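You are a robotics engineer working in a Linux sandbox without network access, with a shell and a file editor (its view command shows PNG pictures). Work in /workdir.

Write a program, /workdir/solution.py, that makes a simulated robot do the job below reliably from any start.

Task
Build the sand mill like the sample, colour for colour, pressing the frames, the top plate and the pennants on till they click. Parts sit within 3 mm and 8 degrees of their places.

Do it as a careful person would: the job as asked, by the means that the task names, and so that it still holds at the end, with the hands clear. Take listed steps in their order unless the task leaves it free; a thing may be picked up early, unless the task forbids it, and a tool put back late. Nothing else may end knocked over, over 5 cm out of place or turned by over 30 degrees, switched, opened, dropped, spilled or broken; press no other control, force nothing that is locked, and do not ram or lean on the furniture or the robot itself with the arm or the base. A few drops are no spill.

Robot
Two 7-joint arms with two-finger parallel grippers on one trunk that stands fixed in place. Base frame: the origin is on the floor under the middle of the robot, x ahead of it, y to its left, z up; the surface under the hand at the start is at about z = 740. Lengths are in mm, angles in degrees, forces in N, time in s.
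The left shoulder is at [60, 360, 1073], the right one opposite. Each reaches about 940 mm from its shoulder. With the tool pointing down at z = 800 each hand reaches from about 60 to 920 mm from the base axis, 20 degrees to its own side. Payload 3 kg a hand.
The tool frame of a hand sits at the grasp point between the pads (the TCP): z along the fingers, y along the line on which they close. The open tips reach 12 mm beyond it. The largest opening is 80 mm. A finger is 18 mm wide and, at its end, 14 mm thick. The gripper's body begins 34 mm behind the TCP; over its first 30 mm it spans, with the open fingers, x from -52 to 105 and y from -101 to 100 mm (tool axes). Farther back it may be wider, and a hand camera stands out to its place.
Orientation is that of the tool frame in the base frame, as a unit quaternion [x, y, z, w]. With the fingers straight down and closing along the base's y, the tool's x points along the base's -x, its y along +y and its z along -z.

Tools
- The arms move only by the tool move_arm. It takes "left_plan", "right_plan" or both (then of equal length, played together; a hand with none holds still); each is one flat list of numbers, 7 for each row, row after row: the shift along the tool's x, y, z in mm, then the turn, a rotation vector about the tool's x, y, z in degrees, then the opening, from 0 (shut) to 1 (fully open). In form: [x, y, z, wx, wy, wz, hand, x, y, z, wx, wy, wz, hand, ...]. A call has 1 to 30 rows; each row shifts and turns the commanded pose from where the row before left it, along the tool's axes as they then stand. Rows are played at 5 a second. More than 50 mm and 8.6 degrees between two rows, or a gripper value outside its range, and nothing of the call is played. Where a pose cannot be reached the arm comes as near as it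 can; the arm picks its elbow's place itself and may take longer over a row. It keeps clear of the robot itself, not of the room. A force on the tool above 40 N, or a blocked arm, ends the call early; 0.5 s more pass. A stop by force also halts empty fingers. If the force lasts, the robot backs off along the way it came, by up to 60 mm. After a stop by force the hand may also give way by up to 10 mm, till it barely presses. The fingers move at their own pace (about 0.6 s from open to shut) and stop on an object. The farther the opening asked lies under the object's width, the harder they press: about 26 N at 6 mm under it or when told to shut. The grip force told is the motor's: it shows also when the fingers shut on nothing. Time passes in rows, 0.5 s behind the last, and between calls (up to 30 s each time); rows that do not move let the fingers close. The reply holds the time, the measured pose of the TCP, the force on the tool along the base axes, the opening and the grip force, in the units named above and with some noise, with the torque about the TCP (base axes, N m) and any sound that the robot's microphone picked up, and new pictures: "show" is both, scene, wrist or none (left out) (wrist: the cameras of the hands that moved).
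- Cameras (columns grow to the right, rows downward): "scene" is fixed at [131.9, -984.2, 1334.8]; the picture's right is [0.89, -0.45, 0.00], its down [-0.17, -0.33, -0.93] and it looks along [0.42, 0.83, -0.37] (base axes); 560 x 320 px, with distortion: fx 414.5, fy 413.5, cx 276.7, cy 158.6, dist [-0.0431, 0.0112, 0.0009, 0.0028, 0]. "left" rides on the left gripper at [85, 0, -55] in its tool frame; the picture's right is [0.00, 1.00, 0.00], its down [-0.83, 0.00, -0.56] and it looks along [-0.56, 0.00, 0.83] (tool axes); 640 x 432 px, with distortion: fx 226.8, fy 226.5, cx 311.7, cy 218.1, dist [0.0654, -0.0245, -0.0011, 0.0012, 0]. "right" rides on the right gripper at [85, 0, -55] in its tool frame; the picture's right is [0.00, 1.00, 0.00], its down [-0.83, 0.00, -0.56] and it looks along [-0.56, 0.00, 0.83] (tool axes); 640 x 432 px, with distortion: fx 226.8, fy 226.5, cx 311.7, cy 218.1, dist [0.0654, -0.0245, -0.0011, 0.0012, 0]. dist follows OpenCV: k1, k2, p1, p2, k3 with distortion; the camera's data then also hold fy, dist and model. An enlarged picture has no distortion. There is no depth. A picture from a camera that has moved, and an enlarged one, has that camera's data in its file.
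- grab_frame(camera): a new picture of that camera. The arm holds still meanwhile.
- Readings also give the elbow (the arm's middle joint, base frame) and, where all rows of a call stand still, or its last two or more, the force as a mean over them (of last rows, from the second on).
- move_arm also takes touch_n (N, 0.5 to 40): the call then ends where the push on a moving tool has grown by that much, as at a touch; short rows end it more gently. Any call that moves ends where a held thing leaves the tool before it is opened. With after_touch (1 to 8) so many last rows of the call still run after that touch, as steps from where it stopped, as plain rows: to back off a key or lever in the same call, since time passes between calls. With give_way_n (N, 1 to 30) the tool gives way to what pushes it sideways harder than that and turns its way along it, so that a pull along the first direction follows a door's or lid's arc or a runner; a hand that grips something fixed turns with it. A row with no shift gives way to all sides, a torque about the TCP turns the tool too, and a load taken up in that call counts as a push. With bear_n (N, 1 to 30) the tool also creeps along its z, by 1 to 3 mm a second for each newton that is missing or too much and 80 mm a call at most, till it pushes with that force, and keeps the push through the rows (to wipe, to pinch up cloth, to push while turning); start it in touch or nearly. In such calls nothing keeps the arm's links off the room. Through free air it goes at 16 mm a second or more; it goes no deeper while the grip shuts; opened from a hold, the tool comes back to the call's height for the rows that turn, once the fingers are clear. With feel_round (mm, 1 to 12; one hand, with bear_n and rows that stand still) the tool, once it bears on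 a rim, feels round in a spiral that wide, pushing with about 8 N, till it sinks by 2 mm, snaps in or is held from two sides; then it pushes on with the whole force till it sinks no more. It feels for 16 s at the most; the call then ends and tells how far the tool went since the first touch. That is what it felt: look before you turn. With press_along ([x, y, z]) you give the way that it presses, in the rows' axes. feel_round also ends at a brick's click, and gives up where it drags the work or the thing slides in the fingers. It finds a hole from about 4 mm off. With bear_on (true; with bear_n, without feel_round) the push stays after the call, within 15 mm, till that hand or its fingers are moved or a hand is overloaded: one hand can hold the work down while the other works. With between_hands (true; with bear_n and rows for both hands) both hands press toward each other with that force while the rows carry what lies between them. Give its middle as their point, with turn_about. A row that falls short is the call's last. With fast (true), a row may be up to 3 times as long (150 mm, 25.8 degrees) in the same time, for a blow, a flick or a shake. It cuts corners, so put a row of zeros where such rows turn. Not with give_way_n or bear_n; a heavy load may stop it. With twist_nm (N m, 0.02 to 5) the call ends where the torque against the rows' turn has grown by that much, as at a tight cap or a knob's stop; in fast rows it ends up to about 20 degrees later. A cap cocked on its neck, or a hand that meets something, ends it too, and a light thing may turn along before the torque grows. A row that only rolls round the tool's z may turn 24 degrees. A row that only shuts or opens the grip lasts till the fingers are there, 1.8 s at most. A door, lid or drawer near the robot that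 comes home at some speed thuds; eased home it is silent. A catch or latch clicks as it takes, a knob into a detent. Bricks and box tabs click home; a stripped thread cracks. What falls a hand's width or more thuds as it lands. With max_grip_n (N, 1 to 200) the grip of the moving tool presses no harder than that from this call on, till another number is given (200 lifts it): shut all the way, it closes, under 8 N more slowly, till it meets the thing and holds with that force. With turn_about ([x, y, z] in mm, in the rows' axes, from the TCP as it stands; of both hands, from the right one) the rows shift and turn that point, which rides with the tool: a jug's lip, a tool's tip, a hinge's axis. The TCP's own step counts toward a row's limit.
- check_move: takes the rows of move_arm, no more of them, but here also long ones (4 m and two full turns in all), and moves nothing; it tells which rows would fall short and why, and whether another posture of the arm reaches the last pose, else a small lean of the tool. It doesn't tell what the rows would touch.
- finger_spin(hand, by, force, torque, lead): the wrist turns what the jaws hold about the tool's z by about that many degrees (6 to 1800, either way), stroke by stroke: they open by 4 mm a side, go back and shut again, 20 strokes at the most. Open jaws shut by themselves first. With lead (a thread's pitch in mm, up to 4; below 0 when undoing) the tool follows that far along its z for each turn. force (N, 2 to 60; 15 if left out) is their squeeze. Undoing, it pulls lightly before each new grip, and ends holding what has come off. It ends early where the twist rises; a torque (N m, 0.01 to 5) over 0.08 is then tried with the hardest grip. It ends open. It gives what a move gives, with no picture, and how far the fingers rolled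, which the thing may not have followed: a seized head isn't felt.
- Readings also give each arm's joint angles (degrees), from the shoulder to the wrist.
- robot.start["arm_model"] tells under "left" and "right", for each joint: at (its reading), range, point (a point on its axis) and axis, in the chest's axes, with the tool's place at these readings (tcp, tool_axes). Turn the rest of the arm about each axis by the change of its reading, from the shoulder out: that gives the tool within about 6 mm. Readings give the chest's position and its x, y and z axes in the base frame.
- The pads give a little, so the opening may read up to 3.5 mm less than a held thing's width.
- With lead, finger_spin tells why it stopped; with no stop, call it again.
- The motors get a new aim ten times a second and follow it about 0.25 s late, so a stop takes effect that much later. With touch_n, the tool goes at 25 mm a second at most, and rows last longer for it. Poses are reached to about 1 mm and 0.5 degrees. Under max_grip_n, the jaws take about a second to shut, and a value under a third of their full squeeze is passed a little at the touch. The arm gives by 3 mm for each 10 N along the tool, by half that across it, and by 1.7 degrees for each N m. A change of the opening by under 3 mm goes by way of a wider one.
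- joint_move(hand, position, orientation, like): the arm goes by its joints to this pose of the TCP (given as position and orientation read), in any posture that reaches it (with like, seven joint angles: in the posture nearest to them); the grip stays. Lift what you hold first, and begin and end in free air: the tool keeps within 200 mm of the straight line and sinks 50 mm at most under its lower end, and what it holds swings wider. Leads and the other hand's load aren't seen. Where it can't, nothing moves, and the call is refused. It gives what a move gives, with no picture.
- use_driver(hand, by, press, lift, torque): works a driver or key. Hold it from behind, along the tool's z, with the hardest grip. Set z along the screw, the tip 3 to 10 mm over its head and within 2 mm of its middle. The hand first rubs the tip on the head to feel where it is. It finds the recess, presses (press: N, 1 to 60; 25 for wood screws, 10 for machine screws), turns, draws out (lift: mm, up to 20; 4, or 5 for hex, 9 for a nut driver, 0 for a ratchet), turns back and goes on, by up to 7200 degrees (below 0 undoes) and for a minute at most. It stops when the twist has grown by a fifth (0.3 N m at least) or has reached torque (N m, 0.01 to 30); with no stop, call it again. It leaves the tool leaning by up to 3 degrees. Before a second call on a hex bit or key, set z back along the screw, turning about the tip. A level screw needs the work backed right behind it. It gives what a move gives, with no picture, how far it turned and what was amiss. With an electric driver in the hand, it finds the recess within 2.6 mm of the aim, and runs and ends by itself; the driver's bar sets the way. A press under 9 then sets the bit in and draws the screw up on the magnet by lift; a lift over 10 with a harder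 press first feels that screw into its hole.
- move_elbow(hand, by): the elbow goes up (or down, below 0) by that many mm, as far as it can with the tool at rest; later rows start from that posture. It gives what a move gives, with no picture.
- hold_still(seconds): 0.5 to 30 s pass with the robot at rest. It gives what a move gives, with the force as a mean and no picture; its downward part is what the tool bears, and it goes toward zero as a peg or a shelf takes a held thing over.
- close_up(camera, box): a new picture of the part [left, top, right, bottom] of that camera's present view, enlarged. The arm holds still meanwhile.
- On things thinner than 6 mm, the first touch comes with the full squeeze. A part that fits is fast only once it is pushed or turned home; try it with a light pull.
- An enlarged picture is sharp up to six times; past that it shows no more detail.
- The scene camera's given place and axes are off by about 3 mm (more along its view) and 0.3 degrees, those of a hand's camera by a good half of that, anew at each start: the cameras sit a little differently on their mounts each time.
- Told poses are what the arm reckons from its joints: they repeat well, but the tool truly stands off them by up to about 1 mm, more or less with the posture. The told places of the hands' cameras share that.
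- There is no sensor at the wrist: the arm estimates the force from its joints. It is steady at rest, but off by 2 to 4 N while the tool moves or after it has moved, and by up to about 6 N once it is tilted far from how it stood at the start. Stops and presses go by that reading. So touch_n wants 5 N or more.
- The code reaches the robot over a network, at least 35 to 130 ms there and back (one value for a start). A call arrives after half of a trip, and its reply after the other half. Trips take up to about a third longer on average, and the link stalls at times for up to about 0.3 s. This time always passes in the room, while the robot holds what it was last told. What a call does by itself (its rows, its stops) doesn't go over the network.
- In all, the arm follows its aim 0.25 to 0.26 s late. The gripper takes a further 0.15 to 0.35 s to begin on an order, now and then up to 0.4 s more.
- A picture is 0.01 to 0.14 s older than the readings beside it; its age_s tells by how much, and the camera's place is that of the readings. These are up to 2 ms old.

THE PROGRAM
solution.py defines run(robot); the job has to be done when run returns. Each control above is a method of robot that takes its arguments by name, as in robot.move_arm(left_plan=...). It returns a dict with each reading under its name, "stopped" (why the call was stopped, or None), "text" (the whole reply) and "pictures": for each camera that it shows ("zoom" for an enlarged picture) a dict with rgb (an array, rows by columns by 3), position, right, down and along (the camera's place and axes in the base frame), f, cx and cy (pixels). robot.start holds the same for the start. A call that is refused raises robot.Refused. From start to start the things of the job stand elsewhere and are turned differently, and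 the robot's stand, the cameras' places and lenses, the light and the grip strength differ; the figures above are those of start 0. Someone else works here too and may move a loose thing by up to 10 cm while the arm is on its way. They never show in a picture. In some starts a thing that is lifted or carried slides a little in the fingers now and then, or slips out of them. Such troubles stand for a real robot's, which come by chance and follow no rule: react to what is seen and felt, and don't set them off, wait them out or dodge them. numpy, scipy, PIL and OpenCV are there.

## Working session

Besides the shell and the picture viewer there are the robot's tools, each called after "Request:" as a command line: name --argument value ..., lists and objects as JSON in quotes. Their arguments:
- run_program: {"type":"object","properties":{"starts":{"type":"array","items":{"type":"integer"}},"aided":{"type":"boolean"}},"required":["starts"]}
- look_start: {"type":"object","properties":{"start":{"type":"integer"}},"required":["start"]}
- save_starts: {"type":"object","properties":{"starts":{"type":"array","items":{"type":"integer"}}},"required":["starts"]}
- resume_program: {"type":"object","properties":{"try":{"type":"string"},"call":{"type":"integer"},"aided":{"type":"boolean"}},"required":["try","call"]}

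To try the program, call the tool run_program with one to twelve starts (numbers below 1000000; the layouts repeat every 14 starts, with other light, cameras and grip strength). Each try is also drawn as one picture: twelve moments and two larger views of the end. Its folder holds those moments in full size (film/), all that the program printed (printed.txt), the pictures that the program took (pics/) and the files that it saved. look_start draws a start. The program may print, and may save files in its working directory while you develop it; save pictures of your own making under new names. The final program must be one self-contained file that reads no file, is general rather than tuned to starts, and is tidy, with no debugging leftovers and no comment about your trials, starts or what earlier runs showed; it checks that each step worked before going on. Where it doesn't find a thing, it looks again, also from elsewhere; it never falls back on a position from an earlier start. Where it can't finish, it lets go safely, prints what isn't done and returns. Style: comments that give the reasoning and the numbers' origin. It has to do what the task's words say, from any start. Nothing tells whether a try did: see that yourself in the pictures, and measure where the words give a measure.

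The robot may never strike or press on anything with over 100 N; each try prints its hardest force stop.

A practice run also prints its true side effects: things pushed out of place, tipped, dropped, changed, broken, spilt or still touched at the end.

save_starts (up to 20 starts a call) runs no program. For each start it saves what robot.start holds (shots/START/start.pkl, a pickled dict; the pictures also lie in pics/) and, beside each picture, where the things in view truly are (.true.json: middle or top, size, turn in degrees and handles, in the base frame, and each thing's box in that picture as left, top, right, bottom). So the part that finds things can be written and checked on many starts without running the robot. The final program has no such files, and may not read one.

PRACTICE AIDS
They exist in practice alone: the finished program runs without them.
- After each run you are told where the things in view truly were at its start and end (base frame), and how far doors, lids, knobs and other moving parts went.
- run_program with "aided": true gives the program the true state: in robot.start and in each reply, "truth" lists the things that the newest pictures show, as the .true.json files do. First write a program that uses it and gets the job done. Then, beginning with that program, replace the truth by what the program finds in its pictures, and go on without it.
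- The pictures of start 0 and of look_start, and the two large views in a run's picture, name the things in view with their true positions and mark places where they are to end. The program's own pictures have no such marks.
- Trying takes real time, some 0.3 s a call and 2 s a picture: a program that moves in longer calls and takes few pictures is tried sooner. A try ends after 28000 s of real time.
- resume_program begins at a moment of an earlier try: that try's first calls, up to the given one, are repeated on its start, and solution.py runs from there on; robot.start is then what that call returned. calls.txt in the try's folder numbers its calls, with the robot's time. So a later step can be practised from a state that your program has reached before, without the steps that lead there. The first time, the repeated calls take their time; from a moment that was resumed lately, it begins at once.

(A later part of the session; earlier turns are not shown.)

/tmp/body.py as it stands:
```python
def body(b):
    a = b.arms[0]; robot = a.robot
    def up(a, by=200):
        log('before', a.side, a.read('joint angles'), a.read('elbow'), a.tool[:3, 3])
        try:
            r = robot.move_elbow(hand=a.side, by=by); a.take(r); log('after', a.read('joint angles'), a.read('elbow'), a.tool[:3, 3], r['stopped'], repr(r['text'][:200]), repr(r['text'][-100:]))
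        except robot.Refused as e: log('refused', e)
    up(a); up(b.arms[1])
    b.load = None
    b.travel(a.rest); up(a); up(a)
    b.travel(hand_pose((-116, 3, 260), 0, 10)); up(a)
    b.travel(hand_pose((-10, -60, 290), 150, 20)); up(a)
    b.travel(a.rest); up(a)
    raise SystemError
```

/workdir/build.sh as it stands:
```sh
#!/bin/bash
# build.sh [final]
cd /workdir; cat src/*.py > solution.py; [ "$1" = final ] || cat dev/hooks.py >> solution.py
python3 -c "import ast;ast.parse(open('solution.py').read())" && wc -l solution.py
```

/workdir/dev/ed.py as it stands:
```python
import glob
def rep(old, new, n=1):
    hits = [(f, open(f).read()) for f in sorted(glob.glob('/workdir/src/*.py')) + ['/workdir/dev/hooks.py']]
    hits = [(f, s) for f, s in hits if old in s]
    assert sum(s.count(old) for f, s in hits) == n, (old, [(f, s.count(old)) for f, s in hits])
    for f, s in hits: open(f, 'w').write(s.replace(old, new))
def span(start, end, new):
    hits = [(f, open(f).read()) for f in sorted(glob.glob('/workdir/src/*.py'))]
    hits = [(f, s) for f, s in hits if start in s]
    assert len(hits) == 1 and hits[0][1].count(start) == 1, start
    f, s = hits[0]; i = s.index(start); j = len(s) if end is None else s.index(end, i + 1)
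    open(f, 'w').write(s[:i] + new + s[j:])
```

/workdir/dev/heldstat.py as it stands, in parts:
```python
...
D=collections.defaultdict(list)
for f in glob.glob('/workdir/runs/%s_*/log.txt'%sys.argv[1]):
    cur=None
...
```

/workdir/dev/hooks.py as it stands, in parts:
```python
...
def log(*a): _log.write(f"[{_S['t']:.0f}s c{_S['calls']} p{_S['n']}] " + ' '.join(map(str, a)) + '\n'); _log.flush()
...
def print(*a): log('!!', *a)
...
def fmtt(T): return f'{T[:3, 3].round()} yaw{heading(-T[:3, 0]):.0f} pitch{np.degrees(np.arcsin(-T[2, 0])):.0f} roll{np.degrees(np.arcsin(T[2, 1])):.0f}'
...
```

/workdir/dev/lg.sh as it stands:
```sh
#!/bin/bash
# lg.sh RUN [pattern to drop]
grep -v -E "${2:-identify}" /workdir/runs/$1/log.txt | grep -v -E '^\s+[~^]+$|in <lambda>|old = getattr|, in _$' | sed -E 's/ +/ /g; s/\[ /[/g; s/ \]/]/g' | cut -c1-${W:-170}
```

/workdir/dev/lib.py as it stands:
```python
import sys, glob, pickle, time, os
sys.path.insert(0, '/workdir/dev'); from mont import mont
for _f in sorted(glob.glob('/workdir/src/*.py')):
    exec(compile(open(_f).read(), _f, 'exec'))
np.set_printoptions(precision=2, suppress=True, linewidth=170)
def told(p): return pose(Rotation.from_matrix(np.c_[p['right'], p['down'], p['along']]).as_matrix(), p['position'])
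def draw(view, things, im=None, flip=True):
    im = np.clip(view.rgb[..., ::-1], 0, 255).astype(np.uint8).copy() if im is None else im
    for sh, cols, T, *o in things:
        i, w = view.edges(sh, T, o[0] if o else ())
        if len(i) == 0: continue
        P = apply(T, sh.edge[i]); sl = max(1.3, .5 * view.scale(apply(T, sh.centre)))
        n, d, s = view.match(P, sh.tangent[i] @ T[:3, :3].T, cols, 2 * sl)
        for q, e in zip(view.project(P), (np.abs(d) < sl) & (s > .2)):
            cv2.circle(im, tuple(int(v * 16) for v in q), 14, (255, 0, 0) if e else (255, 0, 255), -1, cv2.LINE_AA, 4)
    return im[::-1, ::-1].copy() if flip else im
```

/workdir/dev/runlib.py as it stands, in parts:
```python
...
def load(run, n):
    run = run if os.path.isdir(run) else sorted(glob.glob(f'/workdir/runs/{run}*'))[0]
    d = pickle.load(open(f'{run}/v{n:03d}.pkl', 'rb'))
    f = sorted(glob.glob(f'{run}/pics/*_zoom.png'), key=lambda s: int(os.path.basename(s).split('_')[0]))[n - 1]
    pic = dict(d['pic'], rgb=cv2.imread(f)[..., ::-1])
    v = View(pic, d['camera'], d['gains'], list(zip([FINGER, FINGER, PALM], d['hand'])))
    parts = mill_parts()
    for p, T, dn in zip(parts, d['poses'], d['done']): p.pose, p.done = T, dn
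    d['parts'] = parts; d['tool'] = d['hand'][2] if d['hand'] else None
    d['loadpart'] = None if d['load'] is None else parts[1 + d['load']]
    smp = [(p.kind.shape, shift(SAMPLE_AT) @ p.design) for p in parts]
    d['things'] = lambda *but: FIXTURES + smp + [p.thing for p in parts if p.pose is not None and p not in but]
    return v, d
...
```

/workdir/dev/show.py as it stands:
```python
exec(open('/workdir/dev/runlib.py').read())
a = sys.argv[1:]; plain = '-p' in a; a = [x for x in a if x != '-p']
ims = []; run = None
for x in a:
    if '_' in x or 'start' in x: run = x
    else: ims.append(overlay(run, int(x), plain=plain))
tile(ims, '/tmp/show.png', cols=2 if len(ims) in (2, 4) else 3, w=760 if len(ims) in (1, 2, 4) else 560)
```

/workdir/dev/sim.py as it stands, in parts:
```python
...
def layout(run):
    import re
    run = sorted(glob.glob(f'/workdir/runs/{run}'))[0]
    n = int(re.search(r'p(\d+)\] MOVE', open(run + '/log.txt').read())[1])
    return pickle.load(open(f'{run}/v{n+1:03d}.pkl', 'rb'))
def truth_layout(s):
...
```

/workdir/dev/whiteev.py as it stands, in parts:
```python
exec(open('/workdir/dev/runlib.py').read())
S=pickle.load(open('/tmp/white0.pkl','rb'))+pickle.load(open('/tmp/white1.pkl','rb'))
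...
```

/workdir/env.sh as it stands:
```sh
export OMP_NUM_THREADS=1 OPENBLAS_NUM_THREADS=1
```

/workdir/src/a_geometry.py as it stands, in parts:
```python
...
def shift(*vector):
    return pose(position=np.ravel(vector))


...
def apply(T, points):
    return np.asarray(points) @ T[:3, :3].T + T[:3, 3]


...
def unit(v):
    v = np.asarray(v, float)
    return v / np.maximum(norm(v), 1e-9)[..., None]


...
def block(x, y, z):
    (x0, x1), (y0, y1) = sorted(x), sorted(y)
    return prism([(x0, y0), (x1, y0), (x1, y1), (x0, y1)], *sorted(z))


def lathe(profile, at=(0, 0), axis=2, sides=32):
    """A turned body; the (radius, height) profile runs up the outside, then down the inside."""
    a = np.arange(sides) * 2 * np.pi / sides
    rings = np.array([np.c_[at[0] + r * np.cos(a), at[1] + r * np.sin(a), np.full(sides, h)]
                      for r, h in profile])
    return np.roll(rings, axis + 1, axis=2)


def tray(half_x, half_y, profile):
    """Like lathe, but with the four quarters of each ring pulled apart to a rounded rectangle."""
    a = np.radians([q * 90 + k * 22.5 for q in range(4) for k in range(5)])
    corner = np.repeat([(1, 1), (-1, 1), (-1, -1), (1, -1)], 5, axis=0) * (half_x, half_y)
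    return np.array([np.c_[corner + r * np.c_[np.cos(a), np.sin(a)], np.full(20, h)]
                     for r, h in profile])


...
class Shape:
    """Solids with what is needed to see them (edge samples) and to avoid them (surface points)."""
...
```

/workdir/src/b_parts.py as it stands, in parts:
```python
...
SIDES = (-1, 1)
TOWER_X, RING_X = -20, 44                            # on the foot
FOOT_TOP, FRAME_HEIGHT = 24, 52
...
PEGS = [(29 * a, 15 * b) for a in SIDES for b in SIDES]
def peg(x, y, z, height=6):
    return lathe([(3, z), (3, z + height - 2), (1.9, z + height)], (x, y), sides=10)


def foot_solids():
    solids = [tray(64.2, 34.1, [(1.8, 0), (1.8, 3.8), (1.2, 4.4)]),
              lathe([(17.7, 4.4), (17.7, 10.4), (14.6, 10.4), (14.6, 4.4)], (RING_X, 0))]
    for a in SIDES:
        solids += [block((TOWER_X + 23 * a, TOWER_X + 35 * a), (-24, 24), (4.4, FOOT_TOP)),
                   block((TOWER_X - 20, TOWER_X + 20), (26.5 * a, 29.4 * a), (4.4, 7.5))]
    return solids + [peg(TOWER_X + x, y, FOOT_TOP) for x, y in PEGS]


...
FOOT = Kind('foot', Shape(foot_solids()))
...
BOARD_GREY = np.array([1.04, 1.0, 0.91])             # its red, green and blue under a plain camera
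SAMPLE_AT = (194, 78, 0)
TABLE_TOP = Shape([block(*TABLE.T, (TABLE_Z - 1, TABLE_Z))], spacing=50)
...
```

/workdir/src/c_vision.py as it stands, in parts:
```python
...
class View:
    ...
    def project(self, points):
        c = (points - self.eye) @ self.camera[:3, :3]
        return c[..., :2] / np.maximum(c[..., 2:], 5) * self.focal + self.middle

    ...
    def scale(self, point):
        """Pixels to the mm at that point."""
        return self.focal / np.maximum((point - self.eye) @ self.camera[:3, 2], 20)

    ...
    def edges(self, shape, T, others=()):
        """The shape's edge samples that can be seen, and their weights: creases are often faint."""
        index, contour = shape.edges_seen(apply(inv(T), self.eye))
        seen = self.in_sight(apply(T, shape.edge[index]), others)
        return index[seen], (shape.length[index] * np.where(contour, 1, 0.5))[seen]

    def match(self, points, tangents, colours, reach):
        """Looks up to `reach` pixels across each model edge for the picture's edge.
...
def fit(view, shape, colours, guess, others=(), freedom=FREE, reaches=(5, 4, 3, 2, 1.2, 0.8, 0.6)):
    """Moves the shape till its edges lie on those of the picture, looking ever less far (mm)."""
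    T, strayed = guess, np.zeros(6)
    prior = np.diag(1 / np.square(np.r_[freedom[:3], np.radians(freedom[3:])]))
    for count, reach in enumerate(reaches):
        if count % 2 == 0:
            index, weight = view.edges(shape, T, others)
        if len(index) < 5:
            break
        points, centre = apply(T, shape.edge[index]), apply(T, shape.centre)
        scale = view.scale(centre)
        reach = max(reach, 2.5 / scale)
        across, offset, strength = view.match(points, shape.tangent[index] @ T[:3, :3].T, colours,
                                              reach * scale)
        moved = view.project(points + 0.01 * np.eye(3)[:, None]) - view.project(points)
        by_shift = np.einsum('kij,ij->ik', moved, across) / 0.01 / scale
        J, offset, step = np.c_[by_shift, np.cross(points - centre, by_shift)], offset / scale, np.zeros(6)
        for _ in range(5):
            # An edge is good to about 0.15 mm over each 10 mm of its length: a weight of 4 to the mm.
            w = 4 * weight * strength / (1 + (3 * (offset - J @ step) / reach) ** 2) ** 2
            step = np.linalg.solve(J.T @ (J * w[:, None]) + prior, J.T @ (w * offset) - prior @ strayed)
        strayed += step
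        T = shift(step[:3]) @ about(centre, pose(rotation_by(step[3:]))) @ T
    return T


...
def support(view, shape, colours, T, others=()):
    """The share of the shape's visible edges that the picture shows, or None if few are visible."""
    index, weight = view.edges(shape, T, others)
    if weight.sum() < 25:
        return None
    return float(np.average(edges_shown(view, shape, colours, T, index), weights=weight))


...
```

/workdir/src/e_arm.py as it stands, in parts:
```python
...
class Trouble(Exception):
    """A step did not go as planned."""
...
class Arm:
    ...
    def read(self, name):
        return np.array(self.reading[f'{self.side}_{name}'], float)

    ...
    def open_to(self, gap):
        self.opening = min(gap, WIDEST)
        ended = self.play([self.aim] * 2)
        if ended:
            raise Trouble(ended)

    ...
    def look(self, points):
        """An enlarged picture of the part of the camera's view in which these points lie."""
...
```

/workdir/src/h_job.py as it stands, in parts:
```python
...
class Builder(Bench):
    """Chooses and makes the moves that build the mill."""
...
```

```bash
cd /workdir && . ./env.sh; cat > dev/footfit.py <<'EOF'
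exec(open('/workdir/dev/runlib.py').read())
import re,time
V=[]
for run in sorted(glob.glob('/workdir/runs/03[34]_*')):
    new=False
    for l in open(run+'/log.txt'):
        if 'MOVE' in l: new=True
        m=re.match(r'\[\d+s c\d+ p(\d+)\] +base teal',l)
        if m and new: V.append((run,int(m[1]))); new=False
V=V[::2]; views=[]
for run,n in V:
    v,d=load(run,n); T=pickle.load(open(f'{run}/v{n+1:03d}.pkl','rb'))['poses'][0]
    o=d['things'](d['parts'][0])+[(d['loadpart'].kind.shape,d['tool']@d['held'])]
    ray=unit(apply(T,FOOT.shape.centre)-v.eye); T=shift(-T[2,3]/ray[2]*ray)@T
    views.append([v,T,o])
P=dict(hx=66,hy=35.9,h=4.4,ch=0.6,ro=17.7,ri=14.6,rh=10.4,rx=44,tx=-20,wi=23,wo=35,wy=24,wh=24,li=26.5,lo=29.4,lh=7.5,lx=20,ph=6)
def solids(hx,hy,h,ch,ro,ri,rh,rx,tx,wi,wo,wy,wh,li,lo,lh,lx,ph):
    s=[tray(hx-1.8,hy-1.8,[(1.8,0),(1.8,h-ch),(1.8-ch,h)]),lathe([(ro,h),(ro,rh),(ri,rh),(ri,h)],(rx,0))]
    for a in SIDES: s+=[block((tx+wi*a,tx+wo*a),(-wy,wy),(h,wh)),block((tx-lx,tx+lx),(li*a,lo*a),(h,lh))]
    return s+[peg(tx+x,y,wh,ph) for x,y in PEGS]
keys=list(P)
for it in range(4):
    S=Shape(solids(**P)); 
    dS=[]
    for k in keys:
        for e in (1e-3,-1e-3):
            S2=Shape(solids(**{**P,k:P[k]+e}))
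            if len(S2.edge)==len(S.edge) and np.abs(S2.edge-S.edge).max()<.01: break
        else: print('bad',k)
        dS.append((S2.edge-S.edge)/e)
    dS=np.array(dS); A=np.eye(len(keys))*20; b=np.zeros(len(keys)); sup=[]; zs=[]
    for w in views:
        v,T,o=w; T=w[1]=fit(v,S,('teal',),T,o,(5,5,0.001,0.001,0.001,3),(1.2,.8,.6,.6))
        zs.append(fit(v,S,('teal',),T,o,(5,5,0.5,0.05,0.05,3),(1.2,.8,.6,.6))[2,3])
        sup.append(support(v,S,('teal',),T,o))
        idx,wt=v.edges(S,T,o); pts=apply(T,S.edge[idx]); c=apply(T,S.centre); sc=v.scale(c); reach=1.0
        ac,off,st=v.match(pts,S.tangent[idx]@T[:3,:3].T,('teal',),reach*sc); off=off/sc
        mv=v.project(pts+0.01*np.eye(3)[:,None])-v.project(pts); bs=np.einsum('kij,ij->ik',mv,ac)/0.01/sc
        Jp=np.einsum('kij,ij->ik',dS[:,idx]@T[:3,:3].T,bs); Jt=np.c_[bs[:,:2],np.cross(pts-c,bs)[:,2]]
        W=wt*st/(1+(2*off/reach)**2)**2
        H=np.linalg.solve(Jt.T@(Jt*W[:,None]),(Jt*W[:,None]).T); Jp=Jp-Jt@(H@Jp); off=off-Jt@(H@off)
        A+=Jp.T@(Jp*W[:,None]); b+=Jp.T@(W*off)
    x=np.linalg.solve(A,b); print('support %.3f z %.2f sd %.2f'%(np.mean(sup),np.mean(zs),np.std(zs)))
    P={k:P[k]+dx for k,dx in zip(keys,x)}; print({k:round(float(v),2) for k,v in P.items()},flush=True)
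EOF
time python3 dev/footfit.py
```

```text
support 0.714 z -0.47 sd 0.48
{'hx': 65.91, 'hy': 35.69, 'h': 4.52, 'ch': 0.62, 'ro': 17.66, 'ri': 14.62, 'rh': 10.56, 'rx': 43.91, 'tx': -20.06, 'wi': 23.01, 'wo': 34.98, 'wy': 23.93, 'wh': 23.86, 'li': 26.41, 'lo': 29.27, 'lh': 7.67, 'lx': 19.99, 'ph': 6.15}
support 0.773 z -0.27 sd 0.43
{'hx': 65.84, 'hy': 35.6, 'h': 4.59, 'ch': 0.67, 'ro': 17.64, 'ri': 14.61, 'rh': 10.66, 'rx': 43.81, 'tx': -20.15, 'wi': 23.03, 'wo': 34.98, 'wy': 23.9, 'wh': 23.71, 'li': 26.34, 'lo': 29.2, 'lh': 7.79, 'lx': 19.95, 'ph': 6.27}
support 0.802 z -0.13 sd 0.40
{'hx': 65.78, 'hy': 35.56, 'h': 4.6, 'ch': 0.7, 'ro': 17.63, 'ri': 14.61, 'rh': 10.69, 'rx': 43.72, 'tx': -20.24, 'wi': 23.04, 'wo': 34.99, 'wy': 23.89, 'wh': 23.59, 'li': 26.27, 'lo': 29.17, 'lh': 7.87, 'lx': 19.92, 'ph': 6.37}
support 0.816 z -0.06 sd 0.40
{'hx': 65.73, 'hy': 35.55, 'h': 4.59, 'ch': 0.71, 'ro': 17.63, 'ri': 14.61, 'rh': 10.68, 'rx': 43.64, 'tx': -20.33, 'wi': 23.05, 'wo': 34.99, 'wy': 23.89, 'wh': 23.5, 'li': 26.21, 'lo': 29.16, 'lh': 7.92, 'lx': 19.91, 'ph': 6.43}
real	0m14.853s
user	0m14.321s
sys	0m0.408s
```

```bash
cd /workdir && . ./env.sh; sed -i 's/for it in range(4)/for it in range(14)/; s/V=V\[::2\]/V=V/' dev/footfit.py; python3 dev/footfit.py | tail -2; python3 - <<'EOF'
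import json,glob
for f in glob.glob('/workdir/shots/*/pics/*.true.json')[:40]:
    d=json.load(open(f)); d=d if isinstance(d,list) else d.get('things',d)
    for t in d:
        if 'foot' in t['name']: print(t); raise SystemExit
EOF
```

```text
support 0.819 z 0.01 sd 0.44
{'hx': 65.69, 'hy': 35.59, 'h': 4.48, 'ch': 0.86, 'ro': 17.66, 'ri': 14.64, 'rh': 10.56, 'rx': 43.31, 'tx': -20.63, 'wi': 23.03, 'wo': 34.94, 'wy': 23.83, 'wh': 23.42, 'li': 26.12, 'lo': 29.1, 'lh': 7.99, 'lx': 19.84, 'ph': 6.55}
{'name': 'teal mill foot', 'centre': [715.0, -21.0, 767.0], 'size': [132.0, 72.0, 30.0], 'yaw': -90.0, 'tilt': 0, 'foot_top_z': [752.0, 782.0], 'box': [224, 180, 279, 209]}
```

```bash
cd /workdir && . ./env.sh; python3 - <<'EOF'
s=open('dev/footfit.py').read()
s=s.replace("P=dict(hx=66,hy=35.9,h=4.4,ch=0.6,ro=17.7,ri=14.6,rh=10.4,rx=44,tx=-20,wi=23,wo=35,wy=24,wh=24,li=26.5,lo=29.4,lh=7.5,lx=20,ph=6)",
"P=dict(hx=65.7,hy=35.6,h=4.5,ch=0.85,ro=17.7,ri=14.6,rh=10.6,rx=43,tx=-21,wi=23,wo=35,wy=23.8,wh=23.5,li=26.1,lo=29.1,lh=8,lx=20,ph=6.5)")
open('dev/footfit.py','w').write(s)
EOF
python3 dev/footfit.py | sed -n '1,2p;27,28p'
```

```text
support 0.753 z -0.05 sd 0.46
{'hx': 65.73, 'hy': 35.62, 'h': 4.44, 'ch': 0.88, 'ro': 17.68, 'ri': 14.61, 'rh': 10.48, 'rx': 43.12, 'tx': -20.96, 'wi': 23.05, 'wo': 35.03, 'wy': 23.82, 'wh': 23.42, 'li': 26.11, 'lo': 29.11, 'lh': 7.96, 'lx': 19.95, 'ph': 6.49}
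support 0.805 z 0.00 sd 0.45
{'hx': 65.84, 'hy': 35.77, 'h': 4.06, 'ch': 1.01, 'ro': 17.72, 'ri': 14.67, 'rh': 10.12, 'rx': 43.09, 'tx': -21.12, 'wi': 23.15, 'wo': 35.04, 'wy': 23.96, 'wh': 23.0, 'li': 26.19, 'lo': 29.17, 'lh': 7.67, 'lx': 19.97, 'ph': 6.55}
```

```bash
cd /workdir && . ./env.sh; for t in "-21 43" "-20.7 43.3"; do set -- $t; sed "s/^P=dict.*/P=dict(hx=65.7,hy=35.6,h=4.4,ch=0.9,ro=17.7,ri=14.6,rh=10.4,rx=$2,tx=$1,wi=23,wo=35,wy=23.8,wh=23.4,li=26.1,lo=29.1,lh=7.9,lx=20,ph=6.6)/; s/range(14)/range(1)/; s/T=w\[1\]=fit(v,S,('teal',),T,o,(5,5,0.001,0.001,0.001,3),(/&2,2,2,/" dev/footfit.py > /tmp/ff.py; python3 /tmp/ff.py; done; W=170 dev/lg.sh 034_start75 'identify' | sed -n '/MOVE purple/,/missed/p' | head; W=170 dev/lg.sh 034_start75 | grep -E "MOVE|measure purple" | head -5;  python3 dev/show.py -p 034_start75 41 49; python3 - <<'EOF'
import cv2,glob
a=cv2.imread('/tmp/show.png'); f=sorted(glob.glob('/workdir/runs/034_start75/film/*'))
print(f[:20])
EOF
```

```text
support 0.832 z 0.03 sd 0.45
{'hx': 65.76, 'hy': 35.66, 'h': 4.29, 'ch': 0.95, 'ro': 17.7, 'ri': 14.65, 'rh': 10.32, 'rx': 43.04, 'tx': -21.03, 'wi': 23.04, 'wo': 35.03, 'wy': 23.83, 'wh': 23.28, 'li': 26.13, 'lo': 29.13, 'lh': 7.83, 'lx': 19.93, 'ph': 6.59}
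support 0.820 z 0.08 sd 0.46
{'hx': 65.78, 'hy': 35.65, 'h': 4.36, 'ch': 0.97, 'ro': 17.69, 'ri': 14.64, 'rh': 10.39, 'rx': 43.24, 'tx': -20.78, 'wi': 23.03, 'wo': 35.0, 'wy': 23.81, 'wh': 23.35, 'li': 26.12, 'lo': 29.12, 'lh': 7.87, 'lx': 19.92, 'ph': 6.59}
[142s c93 p40] MOVE purple pail ASIDE right cost 40.0 w5 s34 [25. 148. 17.] yaw105 pitch25 roll-9 -> [91. -112. 35.] yaw120 pitch30 roll0
[152s c96 p41] measure purple pail [69.5 160. -10.8] y-1.6 t1.0 moved[-0.5 0.6 1.] s0.60 err[0.6 0.3 1.2]
[167s c108 p41] !! purple pail: the fingers missed it
[68s c39 p31] MOVE white pan seat right cost 3.8 w50 s0 [25. -84. 18.] yaw88 pitch-20 roll0 -> [-21. 0. 23.] yaw-180 pitch-20 roll0
[109s c75 p36] MOVE red frame ASIDE right cost 9.2 w12 s0 [1. 81. 48.] yaw87 pitch10 roll-0 -> [-12. -81. 47.] yaw90 pitch10 roll0
[142s c93 p40] MOVE purple pail ASIDE right cost 40.0 w5 s34 [25. 148. 17.] yaw105 pitch25 roll-9 -> [91. -112. 35.] yaw120 pitch30 roll0
[152s c96 p41] measure purple pail [69.5 160. -10.8] y-1.6 t1.0 moved[-0.5 0.6 1.] s0.60 err[0.6 0.3 1.2]
[175s c114 p43] measure purple pail None 
['/workdir/runs/034_start75/film/00_0s.png', '/workdir/runs/034_start75/film/01_27s.png', '/workdir/runs/034_start75/film/02_77s.png', '/workdir/runs/034_start75/film/03_100s.png', '/workdir/runs/034_start75/film/04_137s.png', '/workdir/runs/034_start75/film/05_173s.png', '/workdir/runs/034_start75/film/06_264s.png', '/workdir/runs/034_start75/film/07_326s.png', '/workdir/runs/034_start75/film/08_406s.png', '/workdir/runs/034_start75/film/09_503s.png', '/workdir/runs/034_start75/film/10_688s.png', '/workdir/runs/034_start75/film/11_766s.png']
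```

View /tmp/show.png

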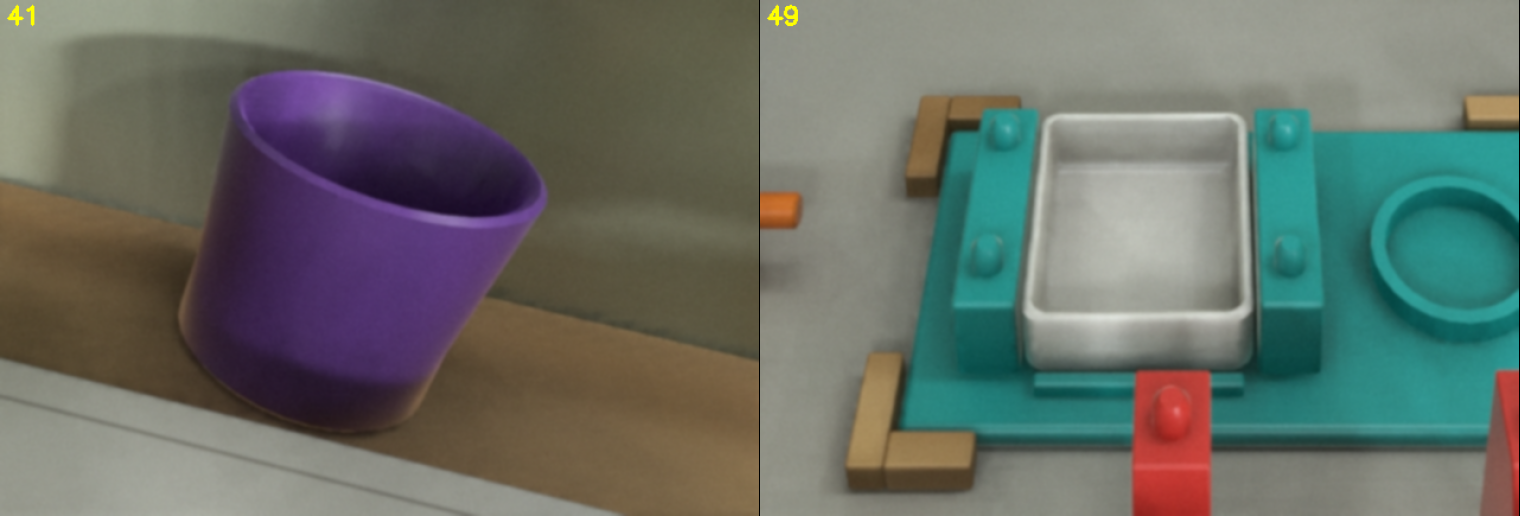

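```bash
cd /workdir && . ./env.sh; cat > /tmp/e.py <<'EOF'
exec(open('dev/ed.py').read())
rep("TOWER_X, RING_X = -20, 44 ", "TOWER_X, RING_X = -21, 43 ")
rep("tray(64.2, 34.1, [(1.8, 0), (1.8, 3.8), (1.2, 4.4)])", "tray(63.9, 33.8, [(1.8, 0), (1.8, 3.5), (0.9, 4.4)])")
rep("(-24, 24), (4.4, FOOT_TOP)),", "(-23.8, 23.8), (4.4, 23.4)),")
rep("(26.5 * a, 29.4 * a), (4.4, 7.5))]", "(26.1 * a, 29.1 * a), (4.4, 7.9))]")
rep("[peg(TOWER_X + x, y, FOOT_TOP) for x, y in PEGS]", "[peg(TOWER_X + x, y, 23.4, 6.6) for x, y in PEGS]")
rep("SAMPLE_AT = (194, 78, 0)", "SAMPLE_AT = (194.5, 78, 0)")
EOF
python3 /tmp/e.py; cat dev/rbuild.sh; ls dev; sed -n 93,110p runs/034_start75/calls.txt | tr '\n' ';'; for r in 026_start5 029_start5 032_start47 033_start61; do W=150 dev/lg.sh $r 'identify|short' | grep -A4 -E "MOVE purple pail ASIDE" | cut -d']' -f2- | head -12; done
```

```text
#!/bin/bash
# rbuild.sh RUN PICTURE SIDE [body.py]: program that goes on from the state saved with that picture
cd /workdir; . ./env.sh; ./build.sh > /dev/null
python3 - "$@" >> solution.py <<'P'
import sys, pickle, glob, re, base64, numpy as np
run, n, side = sys.argv[1], int(sys.argv[2]), sys.argv[3]
d = pickle.load(open(f'runs/{run}/v{n:03d}.pkl', 'rb')); d.pop('truth')
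st = pickle.load(open(sorted(glob.glob('shots/*/start.pkl'))[0], 'rb'))
import json
lens = {s: {k: v for k, v in st['pictures'][s].items() if k != 'rgb'} for s in ('left', 'right')}
line = [l for l in open(f'runs/{run}/log.txt') if 'mounts' in l][0]
mounts = [[float(v) for v in m.split()] for m in re.findall(r'\[([^\]]*)\]', line[line.index('mounts'):])]
print('_D =', repr(base64.b64encode(pickle.dumps((d, st['arm_model'], lens, mounts, side)))))
print('''
import base64
def _resume(robot):
    d, model, lens, mounts, side = _pickle.loads(base64.b64decode(_D))
    robot.start.update(arm_model=model, pictures={s: dict(l, rgb=np.zeros((432, 640, 3))) for s, l in lens.items()})
    def find_foot(b):
        for a, m in zip(b.arms, mounts):
            a.work = d['work']; a.aim = a.tool; a.mount = shift(m) @ CAMERA; a.gains = d['gains'] if a.side == side else a.gains
            a.opening = 0 if d['load'] is not None and a.side == side else a.gap
        log('foot mounts', *map(np.array, mounts))
        for p, T, dn in zip((b.foot, *b.parts), d['poses'], d['done']):
            p.pose, p.done = T, dn; p.pressed = dn and p.kind.clicks; b.arms[0].heard += 'snap' * p.pressed
            if dn and p.kind.axis is None: p.pose = alike(p.kind, T, p.design)
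        b.arm = b.arms[side == 'right']; b.load = None if d['load'] is None else b.parts[d['load']]; b.held = d['held']
        body(b)
    Builder.find_foot = find_foot; Builder.survey = lambda b: None
_run2 = run
def run(robot): _resume(robot); _run2(robot)
def body(b): pass
''')
if len(sys.argv) > 4: print(open(sys.argv[4]).read())
P
base.py
bias.py
e1.py
e2.py
e3.py
e4.py
e5.py
ed.py
ehead.py
evset.py
final.py
fing.py
fing2.py
flagev.py
flags.pkl
flagset.py
flagshow.py
footfit.py
heldev.py
heldstat.py
hooks.py
joints.py
kin.py
layouts.py
lg.sh
lib.py
mc.py
measure.py
miss.sh
mkset.py
mont.py
ortho.py
plan2.sh
rbuild.sh
refit.py
refit2.py
refit3.py
runlib.py
set.pkl
show.py
showset.py
sim.py
sum.sh
t.py
tfind.py
tplan.py
tzoom.py
whiteev.py
whiteset.py
x1.py
xbuild.sh
xhead.py
93 147.3 s check_move;94 149.8 s move_arm;95 151.9 s move_arm;96 152.0 s close_up;97 153.6 s move_arm;98 155.4 s move_arm;99 156.2 s move_arm;100 157.3 s move_arm;101 158.5 s move_arm;102 159.8 s move_arm;103 161.0 s move_arm;104 162.3 s move_arm;105 163.7 s move_arm;106 164.5 s move_arm;107 165.9 s move_arm;108 167.2 s move_arm;109 168.9 s hold_still;110 170.1 s move_arm; MOVE purple pail ASIDE right cost 40.3 w5 s19 [36. 154. 20.] yaw97 pitch30 roll-9 -> [99. -114. 35.] yaw135 pitch30 roll0
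 measure purple pail [66.6 160.5 -12.3] y3.7 t0.0 moved[-0.9 2.2 -0.3] s0.71 err[-0.4 -1.4 -0.3]
 held d [6. -3.2 -1.4] [4.6 7.5 -2.7] gap 3.5 s0.79 err[-0.6 -1.7 -0.6]
 held d [1.3 1.4 0.4] [-2.4 2.1 2.1] gap 3.5 s0.88 err[1. -0.9 -0.1]
 measure purple pail [106.3 -103.8 -0.4] y136.9 t0.0 moved[-0.3 -0.2 -1.6] s0.82 err[0.8 -0.9 -0.4]
 MOVE purple pail ASIDE right cost 43.7 w5 s27 [29. 152. 18.] yaw98 pitch25 roll-9 -> [73. -106. 35.] yaw120 pitch30 roll0
 measure purple pail None 
 !! purple pail: it has moved
 check white pan [0. 0.7 -1.] [0. 0.8 0.7] s0.85
 MOVE purple pail ASIDE right cost 49.6 w5 s34 [21. 152. 17.] yaw98 pitch25 roll-9 -> [73. -106. 35.] yaw120 pitch30 roll0
 measure purple pail [66. 160.2 -12.1] y-31.0 t0.0 moved[-0.3 2.1 -0.2] s0.50 err[-0.8 -1.3 -0.1]
 held d [-8.5 -3.9 1.4] [9.1 -14.2 -5.2] gap 6.2 s0.64 err[0.2 -0.4 -1.]
 held d [0.6 0.6 -0.] [-1.1 0.3 0.4] gap 6.2 s0.83 err[-0.4 -1.2 -1.]
 measure purple pail [85.6 -97. -0.3] y155.3 t0.0 moved[1.7 1.1 -1.1] s0.77 err[0.5 -1.6 -0.3]
 MOVE purple pail ASIDE right cost 40.4 w5 s19 [36. 154. 20.] yaw98 pitch30 roll-9 -> [97. -112. 35.] yaw120 pitch30 roll0
 measure purple pail [66.9 159.6 -11.8] y-13.0 t0.0 moved[-0.4 0.8 0.] s0.65 err[0.2 -0.8 0.2]
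 held d [5.1 -3.6 -1.9] [5.1 8. -3.] gap 3.5 s0.85 err[-0.5 -1.3 -0.7]
 held d [1.4 1.2 -0.4] [-1.3 1. 1.1] gap 3.2 s0.86 err[0.6 -1.7 -0.2]
 measure purple pail [106.2 -103.5 0.1] y106.4 t0.0 moved[-0.6 0.2 -0.3] s0.80 err[-0.3 -1.1 0.1]
 MOVE purple pail ASIDE right cost 44.1 w5 s27 [29. 156. 19.] yaw97 pitch30 roll-9 -> [73. -106. 35.] yaw120 pitch30 roll0
 measure purple pail [66.1 160. -12.1] y-22.1 t0.0 moved[-1.3 0.1 -0.3] s0.40 err[0.4 0.2 -0.1]
 held d [3.7 -4.5 -1.3] [6.9 3.6 -4.] gap 3.5 s0.81 err[-0.2 -0.4 0.]
 held d [1.7 1.1 -0.7] [-1.7 2.4 1.5] gap 3.4 s0.90 err[0.2 -2. 0.5]
 measure purple pail [82.2 -97.3 -0.1] y122.9 t0.7 moved[-0.4 0.8 -0.7] s0.81 err[-0. -0.3 -0.1]
```

```bash
cd /workdir && . ./env.sh; cat > /tmp/body.py <<'EOF'
def body(b):
    arm=b.arm
    def pic(): arm.look(apply(arm.tool,[(x,y,z) for x in (-25,25) for y in (-45,85) for z in (-5,45)]))
    arm.opening=80; pic(); log(fmtt(arm.tool),arm.gap)
    for g in (65,53,41,29,17,0):
        arm.open_to(g); pic(); log(fmtt(arm.tool),arm.gap,arm.read('ft_force'))
    raise Trouble('x')
Builder.recover=lambda b:None
EOF
dev/rbuild.sh 034_start75 41 right /tmp/body.py
```

```text
(no output)
```

Request:
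resume_program --try "034_start75" --call 99 --aided true

```text
start 75: the program ran to its end; ended at 164 s after 13 calls; force stops 0; side effects: mill pail is still touched; picture: runs/035_start75/film.png
truly, at the start (base frame, mm): white catch pan middle [630.0, -95.0, 760.0], turned -2.0 degrees; purple pail middle [874.0, -138.0, 754.0], turned -46.0 degrees; yellow mill wheel middle [717.0, 158.0, 770.0], turned -90.0 degrees; pink mill wheel middle [639.0, 191.0, 770.0], turned -92.0 degrees; orange mill wheel middle [717.0, 58.0, 770.0], turned -90.0 degrees; yellow hopper middle [690.0, -302.0, 773.0], turned -90.0 degrees; green sieve middle [682.0, -207.0, 760.0], turned -90.0 degrees; blue frame middle [854.0, 72.0, 779.0], turned 168.0 degrees; red frame middle [794.0, -99.0, 781.0], turned -93.0 degrees; green frame middle [789.0, 152.0, 781.0], turned 92.0 degrees; white top plate middle [630.0, 15.0, 761.0], turned -90.0 degrees; red pennant middle [575.0, -92.0, 770.0], turned -61.0 degrees; red pennant middle [605.0, -331.0, 782.0], turned 141.0 degrees; sample mill middle [793.0, -261.0, 878.0], turned -90.0 degrees; teal mill foot middle [715.0, -71.0, 767.0], turned -90.0 degrees; mill work board middle [717.0, -70.0, 751.0], turned -90.0 degrees
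truly, at the end (base frame, mm): white catch pan middle [716.0, -50.0, 765.0], turned 90.0 degrees; purple pail middle [872.0, -114.0, 758.0], turned -5.0 degrees; yellow mill wheel middle [717.0, 158.0, 770.0], turned -90.0 degrees; pink mill wheel middle [639.0, 191.0, 770.0], turned -92.0 degrees; orange mill wheel middle [717.0, 58.0, 770.0], turned -90.0 degrees; yellow hopper middle [690.0, -302.0, 773.0], turned -90.0 degrees; green sieve middle [682.0, -207.0, 760.0], turned -90.0 degrees; blue frame middle [854.0, 72.0, 779.0], turned 168.0 degrees; red frame middle [634.0, -87.0, 781.0], turned -90.0 degrees; green frame middle [789.0, 152.0, 781.0], turned 92.0 degrees; white top plate middle [630.0, 15.0, 761.0], turned -90.0 degrees; red pennant middle [575.0, -92.0, 770.0], turned -61.0 degrees; red pennant middle [605.0, -331.0, 782.0], turned 141.0 degrees; mill work board middle [717.0, -70.0, 751.0], turned -90.0 degrees; teal mill foot middle [715.0, -71.0, 767.0], turned -90.0 degrees; sample mill middle [793.0, -261.0, 878.0], turned -90.0 degrees
```

```bash
cd /workdir && . ./env.sh && ./build.sh && wc -l src/*.py && ls runs | tail -20 && ls runs/035_start75 runs/035_start75/pics && cat dev/show.py
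```

```text
2440 solution.py
   241 src/a_geometry.py
   147 src/b_parts.py
   230 src/c_vision.py
   232 src/d_find.py
   301 src/e_arm.py
   318 src/f_plan.py
   321 src/g_bench.py
   556 src/h_job.py
  2346 total
033_start60
033_start61
033_start62
033_start63
033_start64
033_start65
033_start66
034_start59
034_start63
034_start67
034_start68
034_start69
034_start70
034_start71
034_start72
034_start73
034_start75
034_start77
034_start87
035_start75
runs/035_start75:
calls.txt
film
film.png
joints.pkl
log.txt
pics
printed.txt
solution.py
v001.pkl
v002.pkl
v003.pkl
v004.pkl
v005.pkl
v006.pkl
v007.pkl

runs/035_start75/pics:
121_zoom.json
121_zoom.png
123_zoom.json
123_zoom.png
125_zoom.json
125_zoom.png
127_zoom.json
127_zoom.png
129_zoom.json
129_zoom.png
131_zoom.json
131_zoom.png
134_zoom.json
134_zoom.png
exec(open('/workdir/dev/runlib.py').read())
a = sys.argv[1:]; plain = '-p' in a; a = [x for x in a if x != '-p']
ims = []; run = None
for x in a:
    if '_' in x or 'start' in x: run = x
    else: ims.append(overlay(run, int(x), plain=plain))
tile(ims, '/tmp/show.png', cols=2 if len(ims) in (2, 4) else 3, w=760 if len(ims) in (1, 2, 4) else 560)
```

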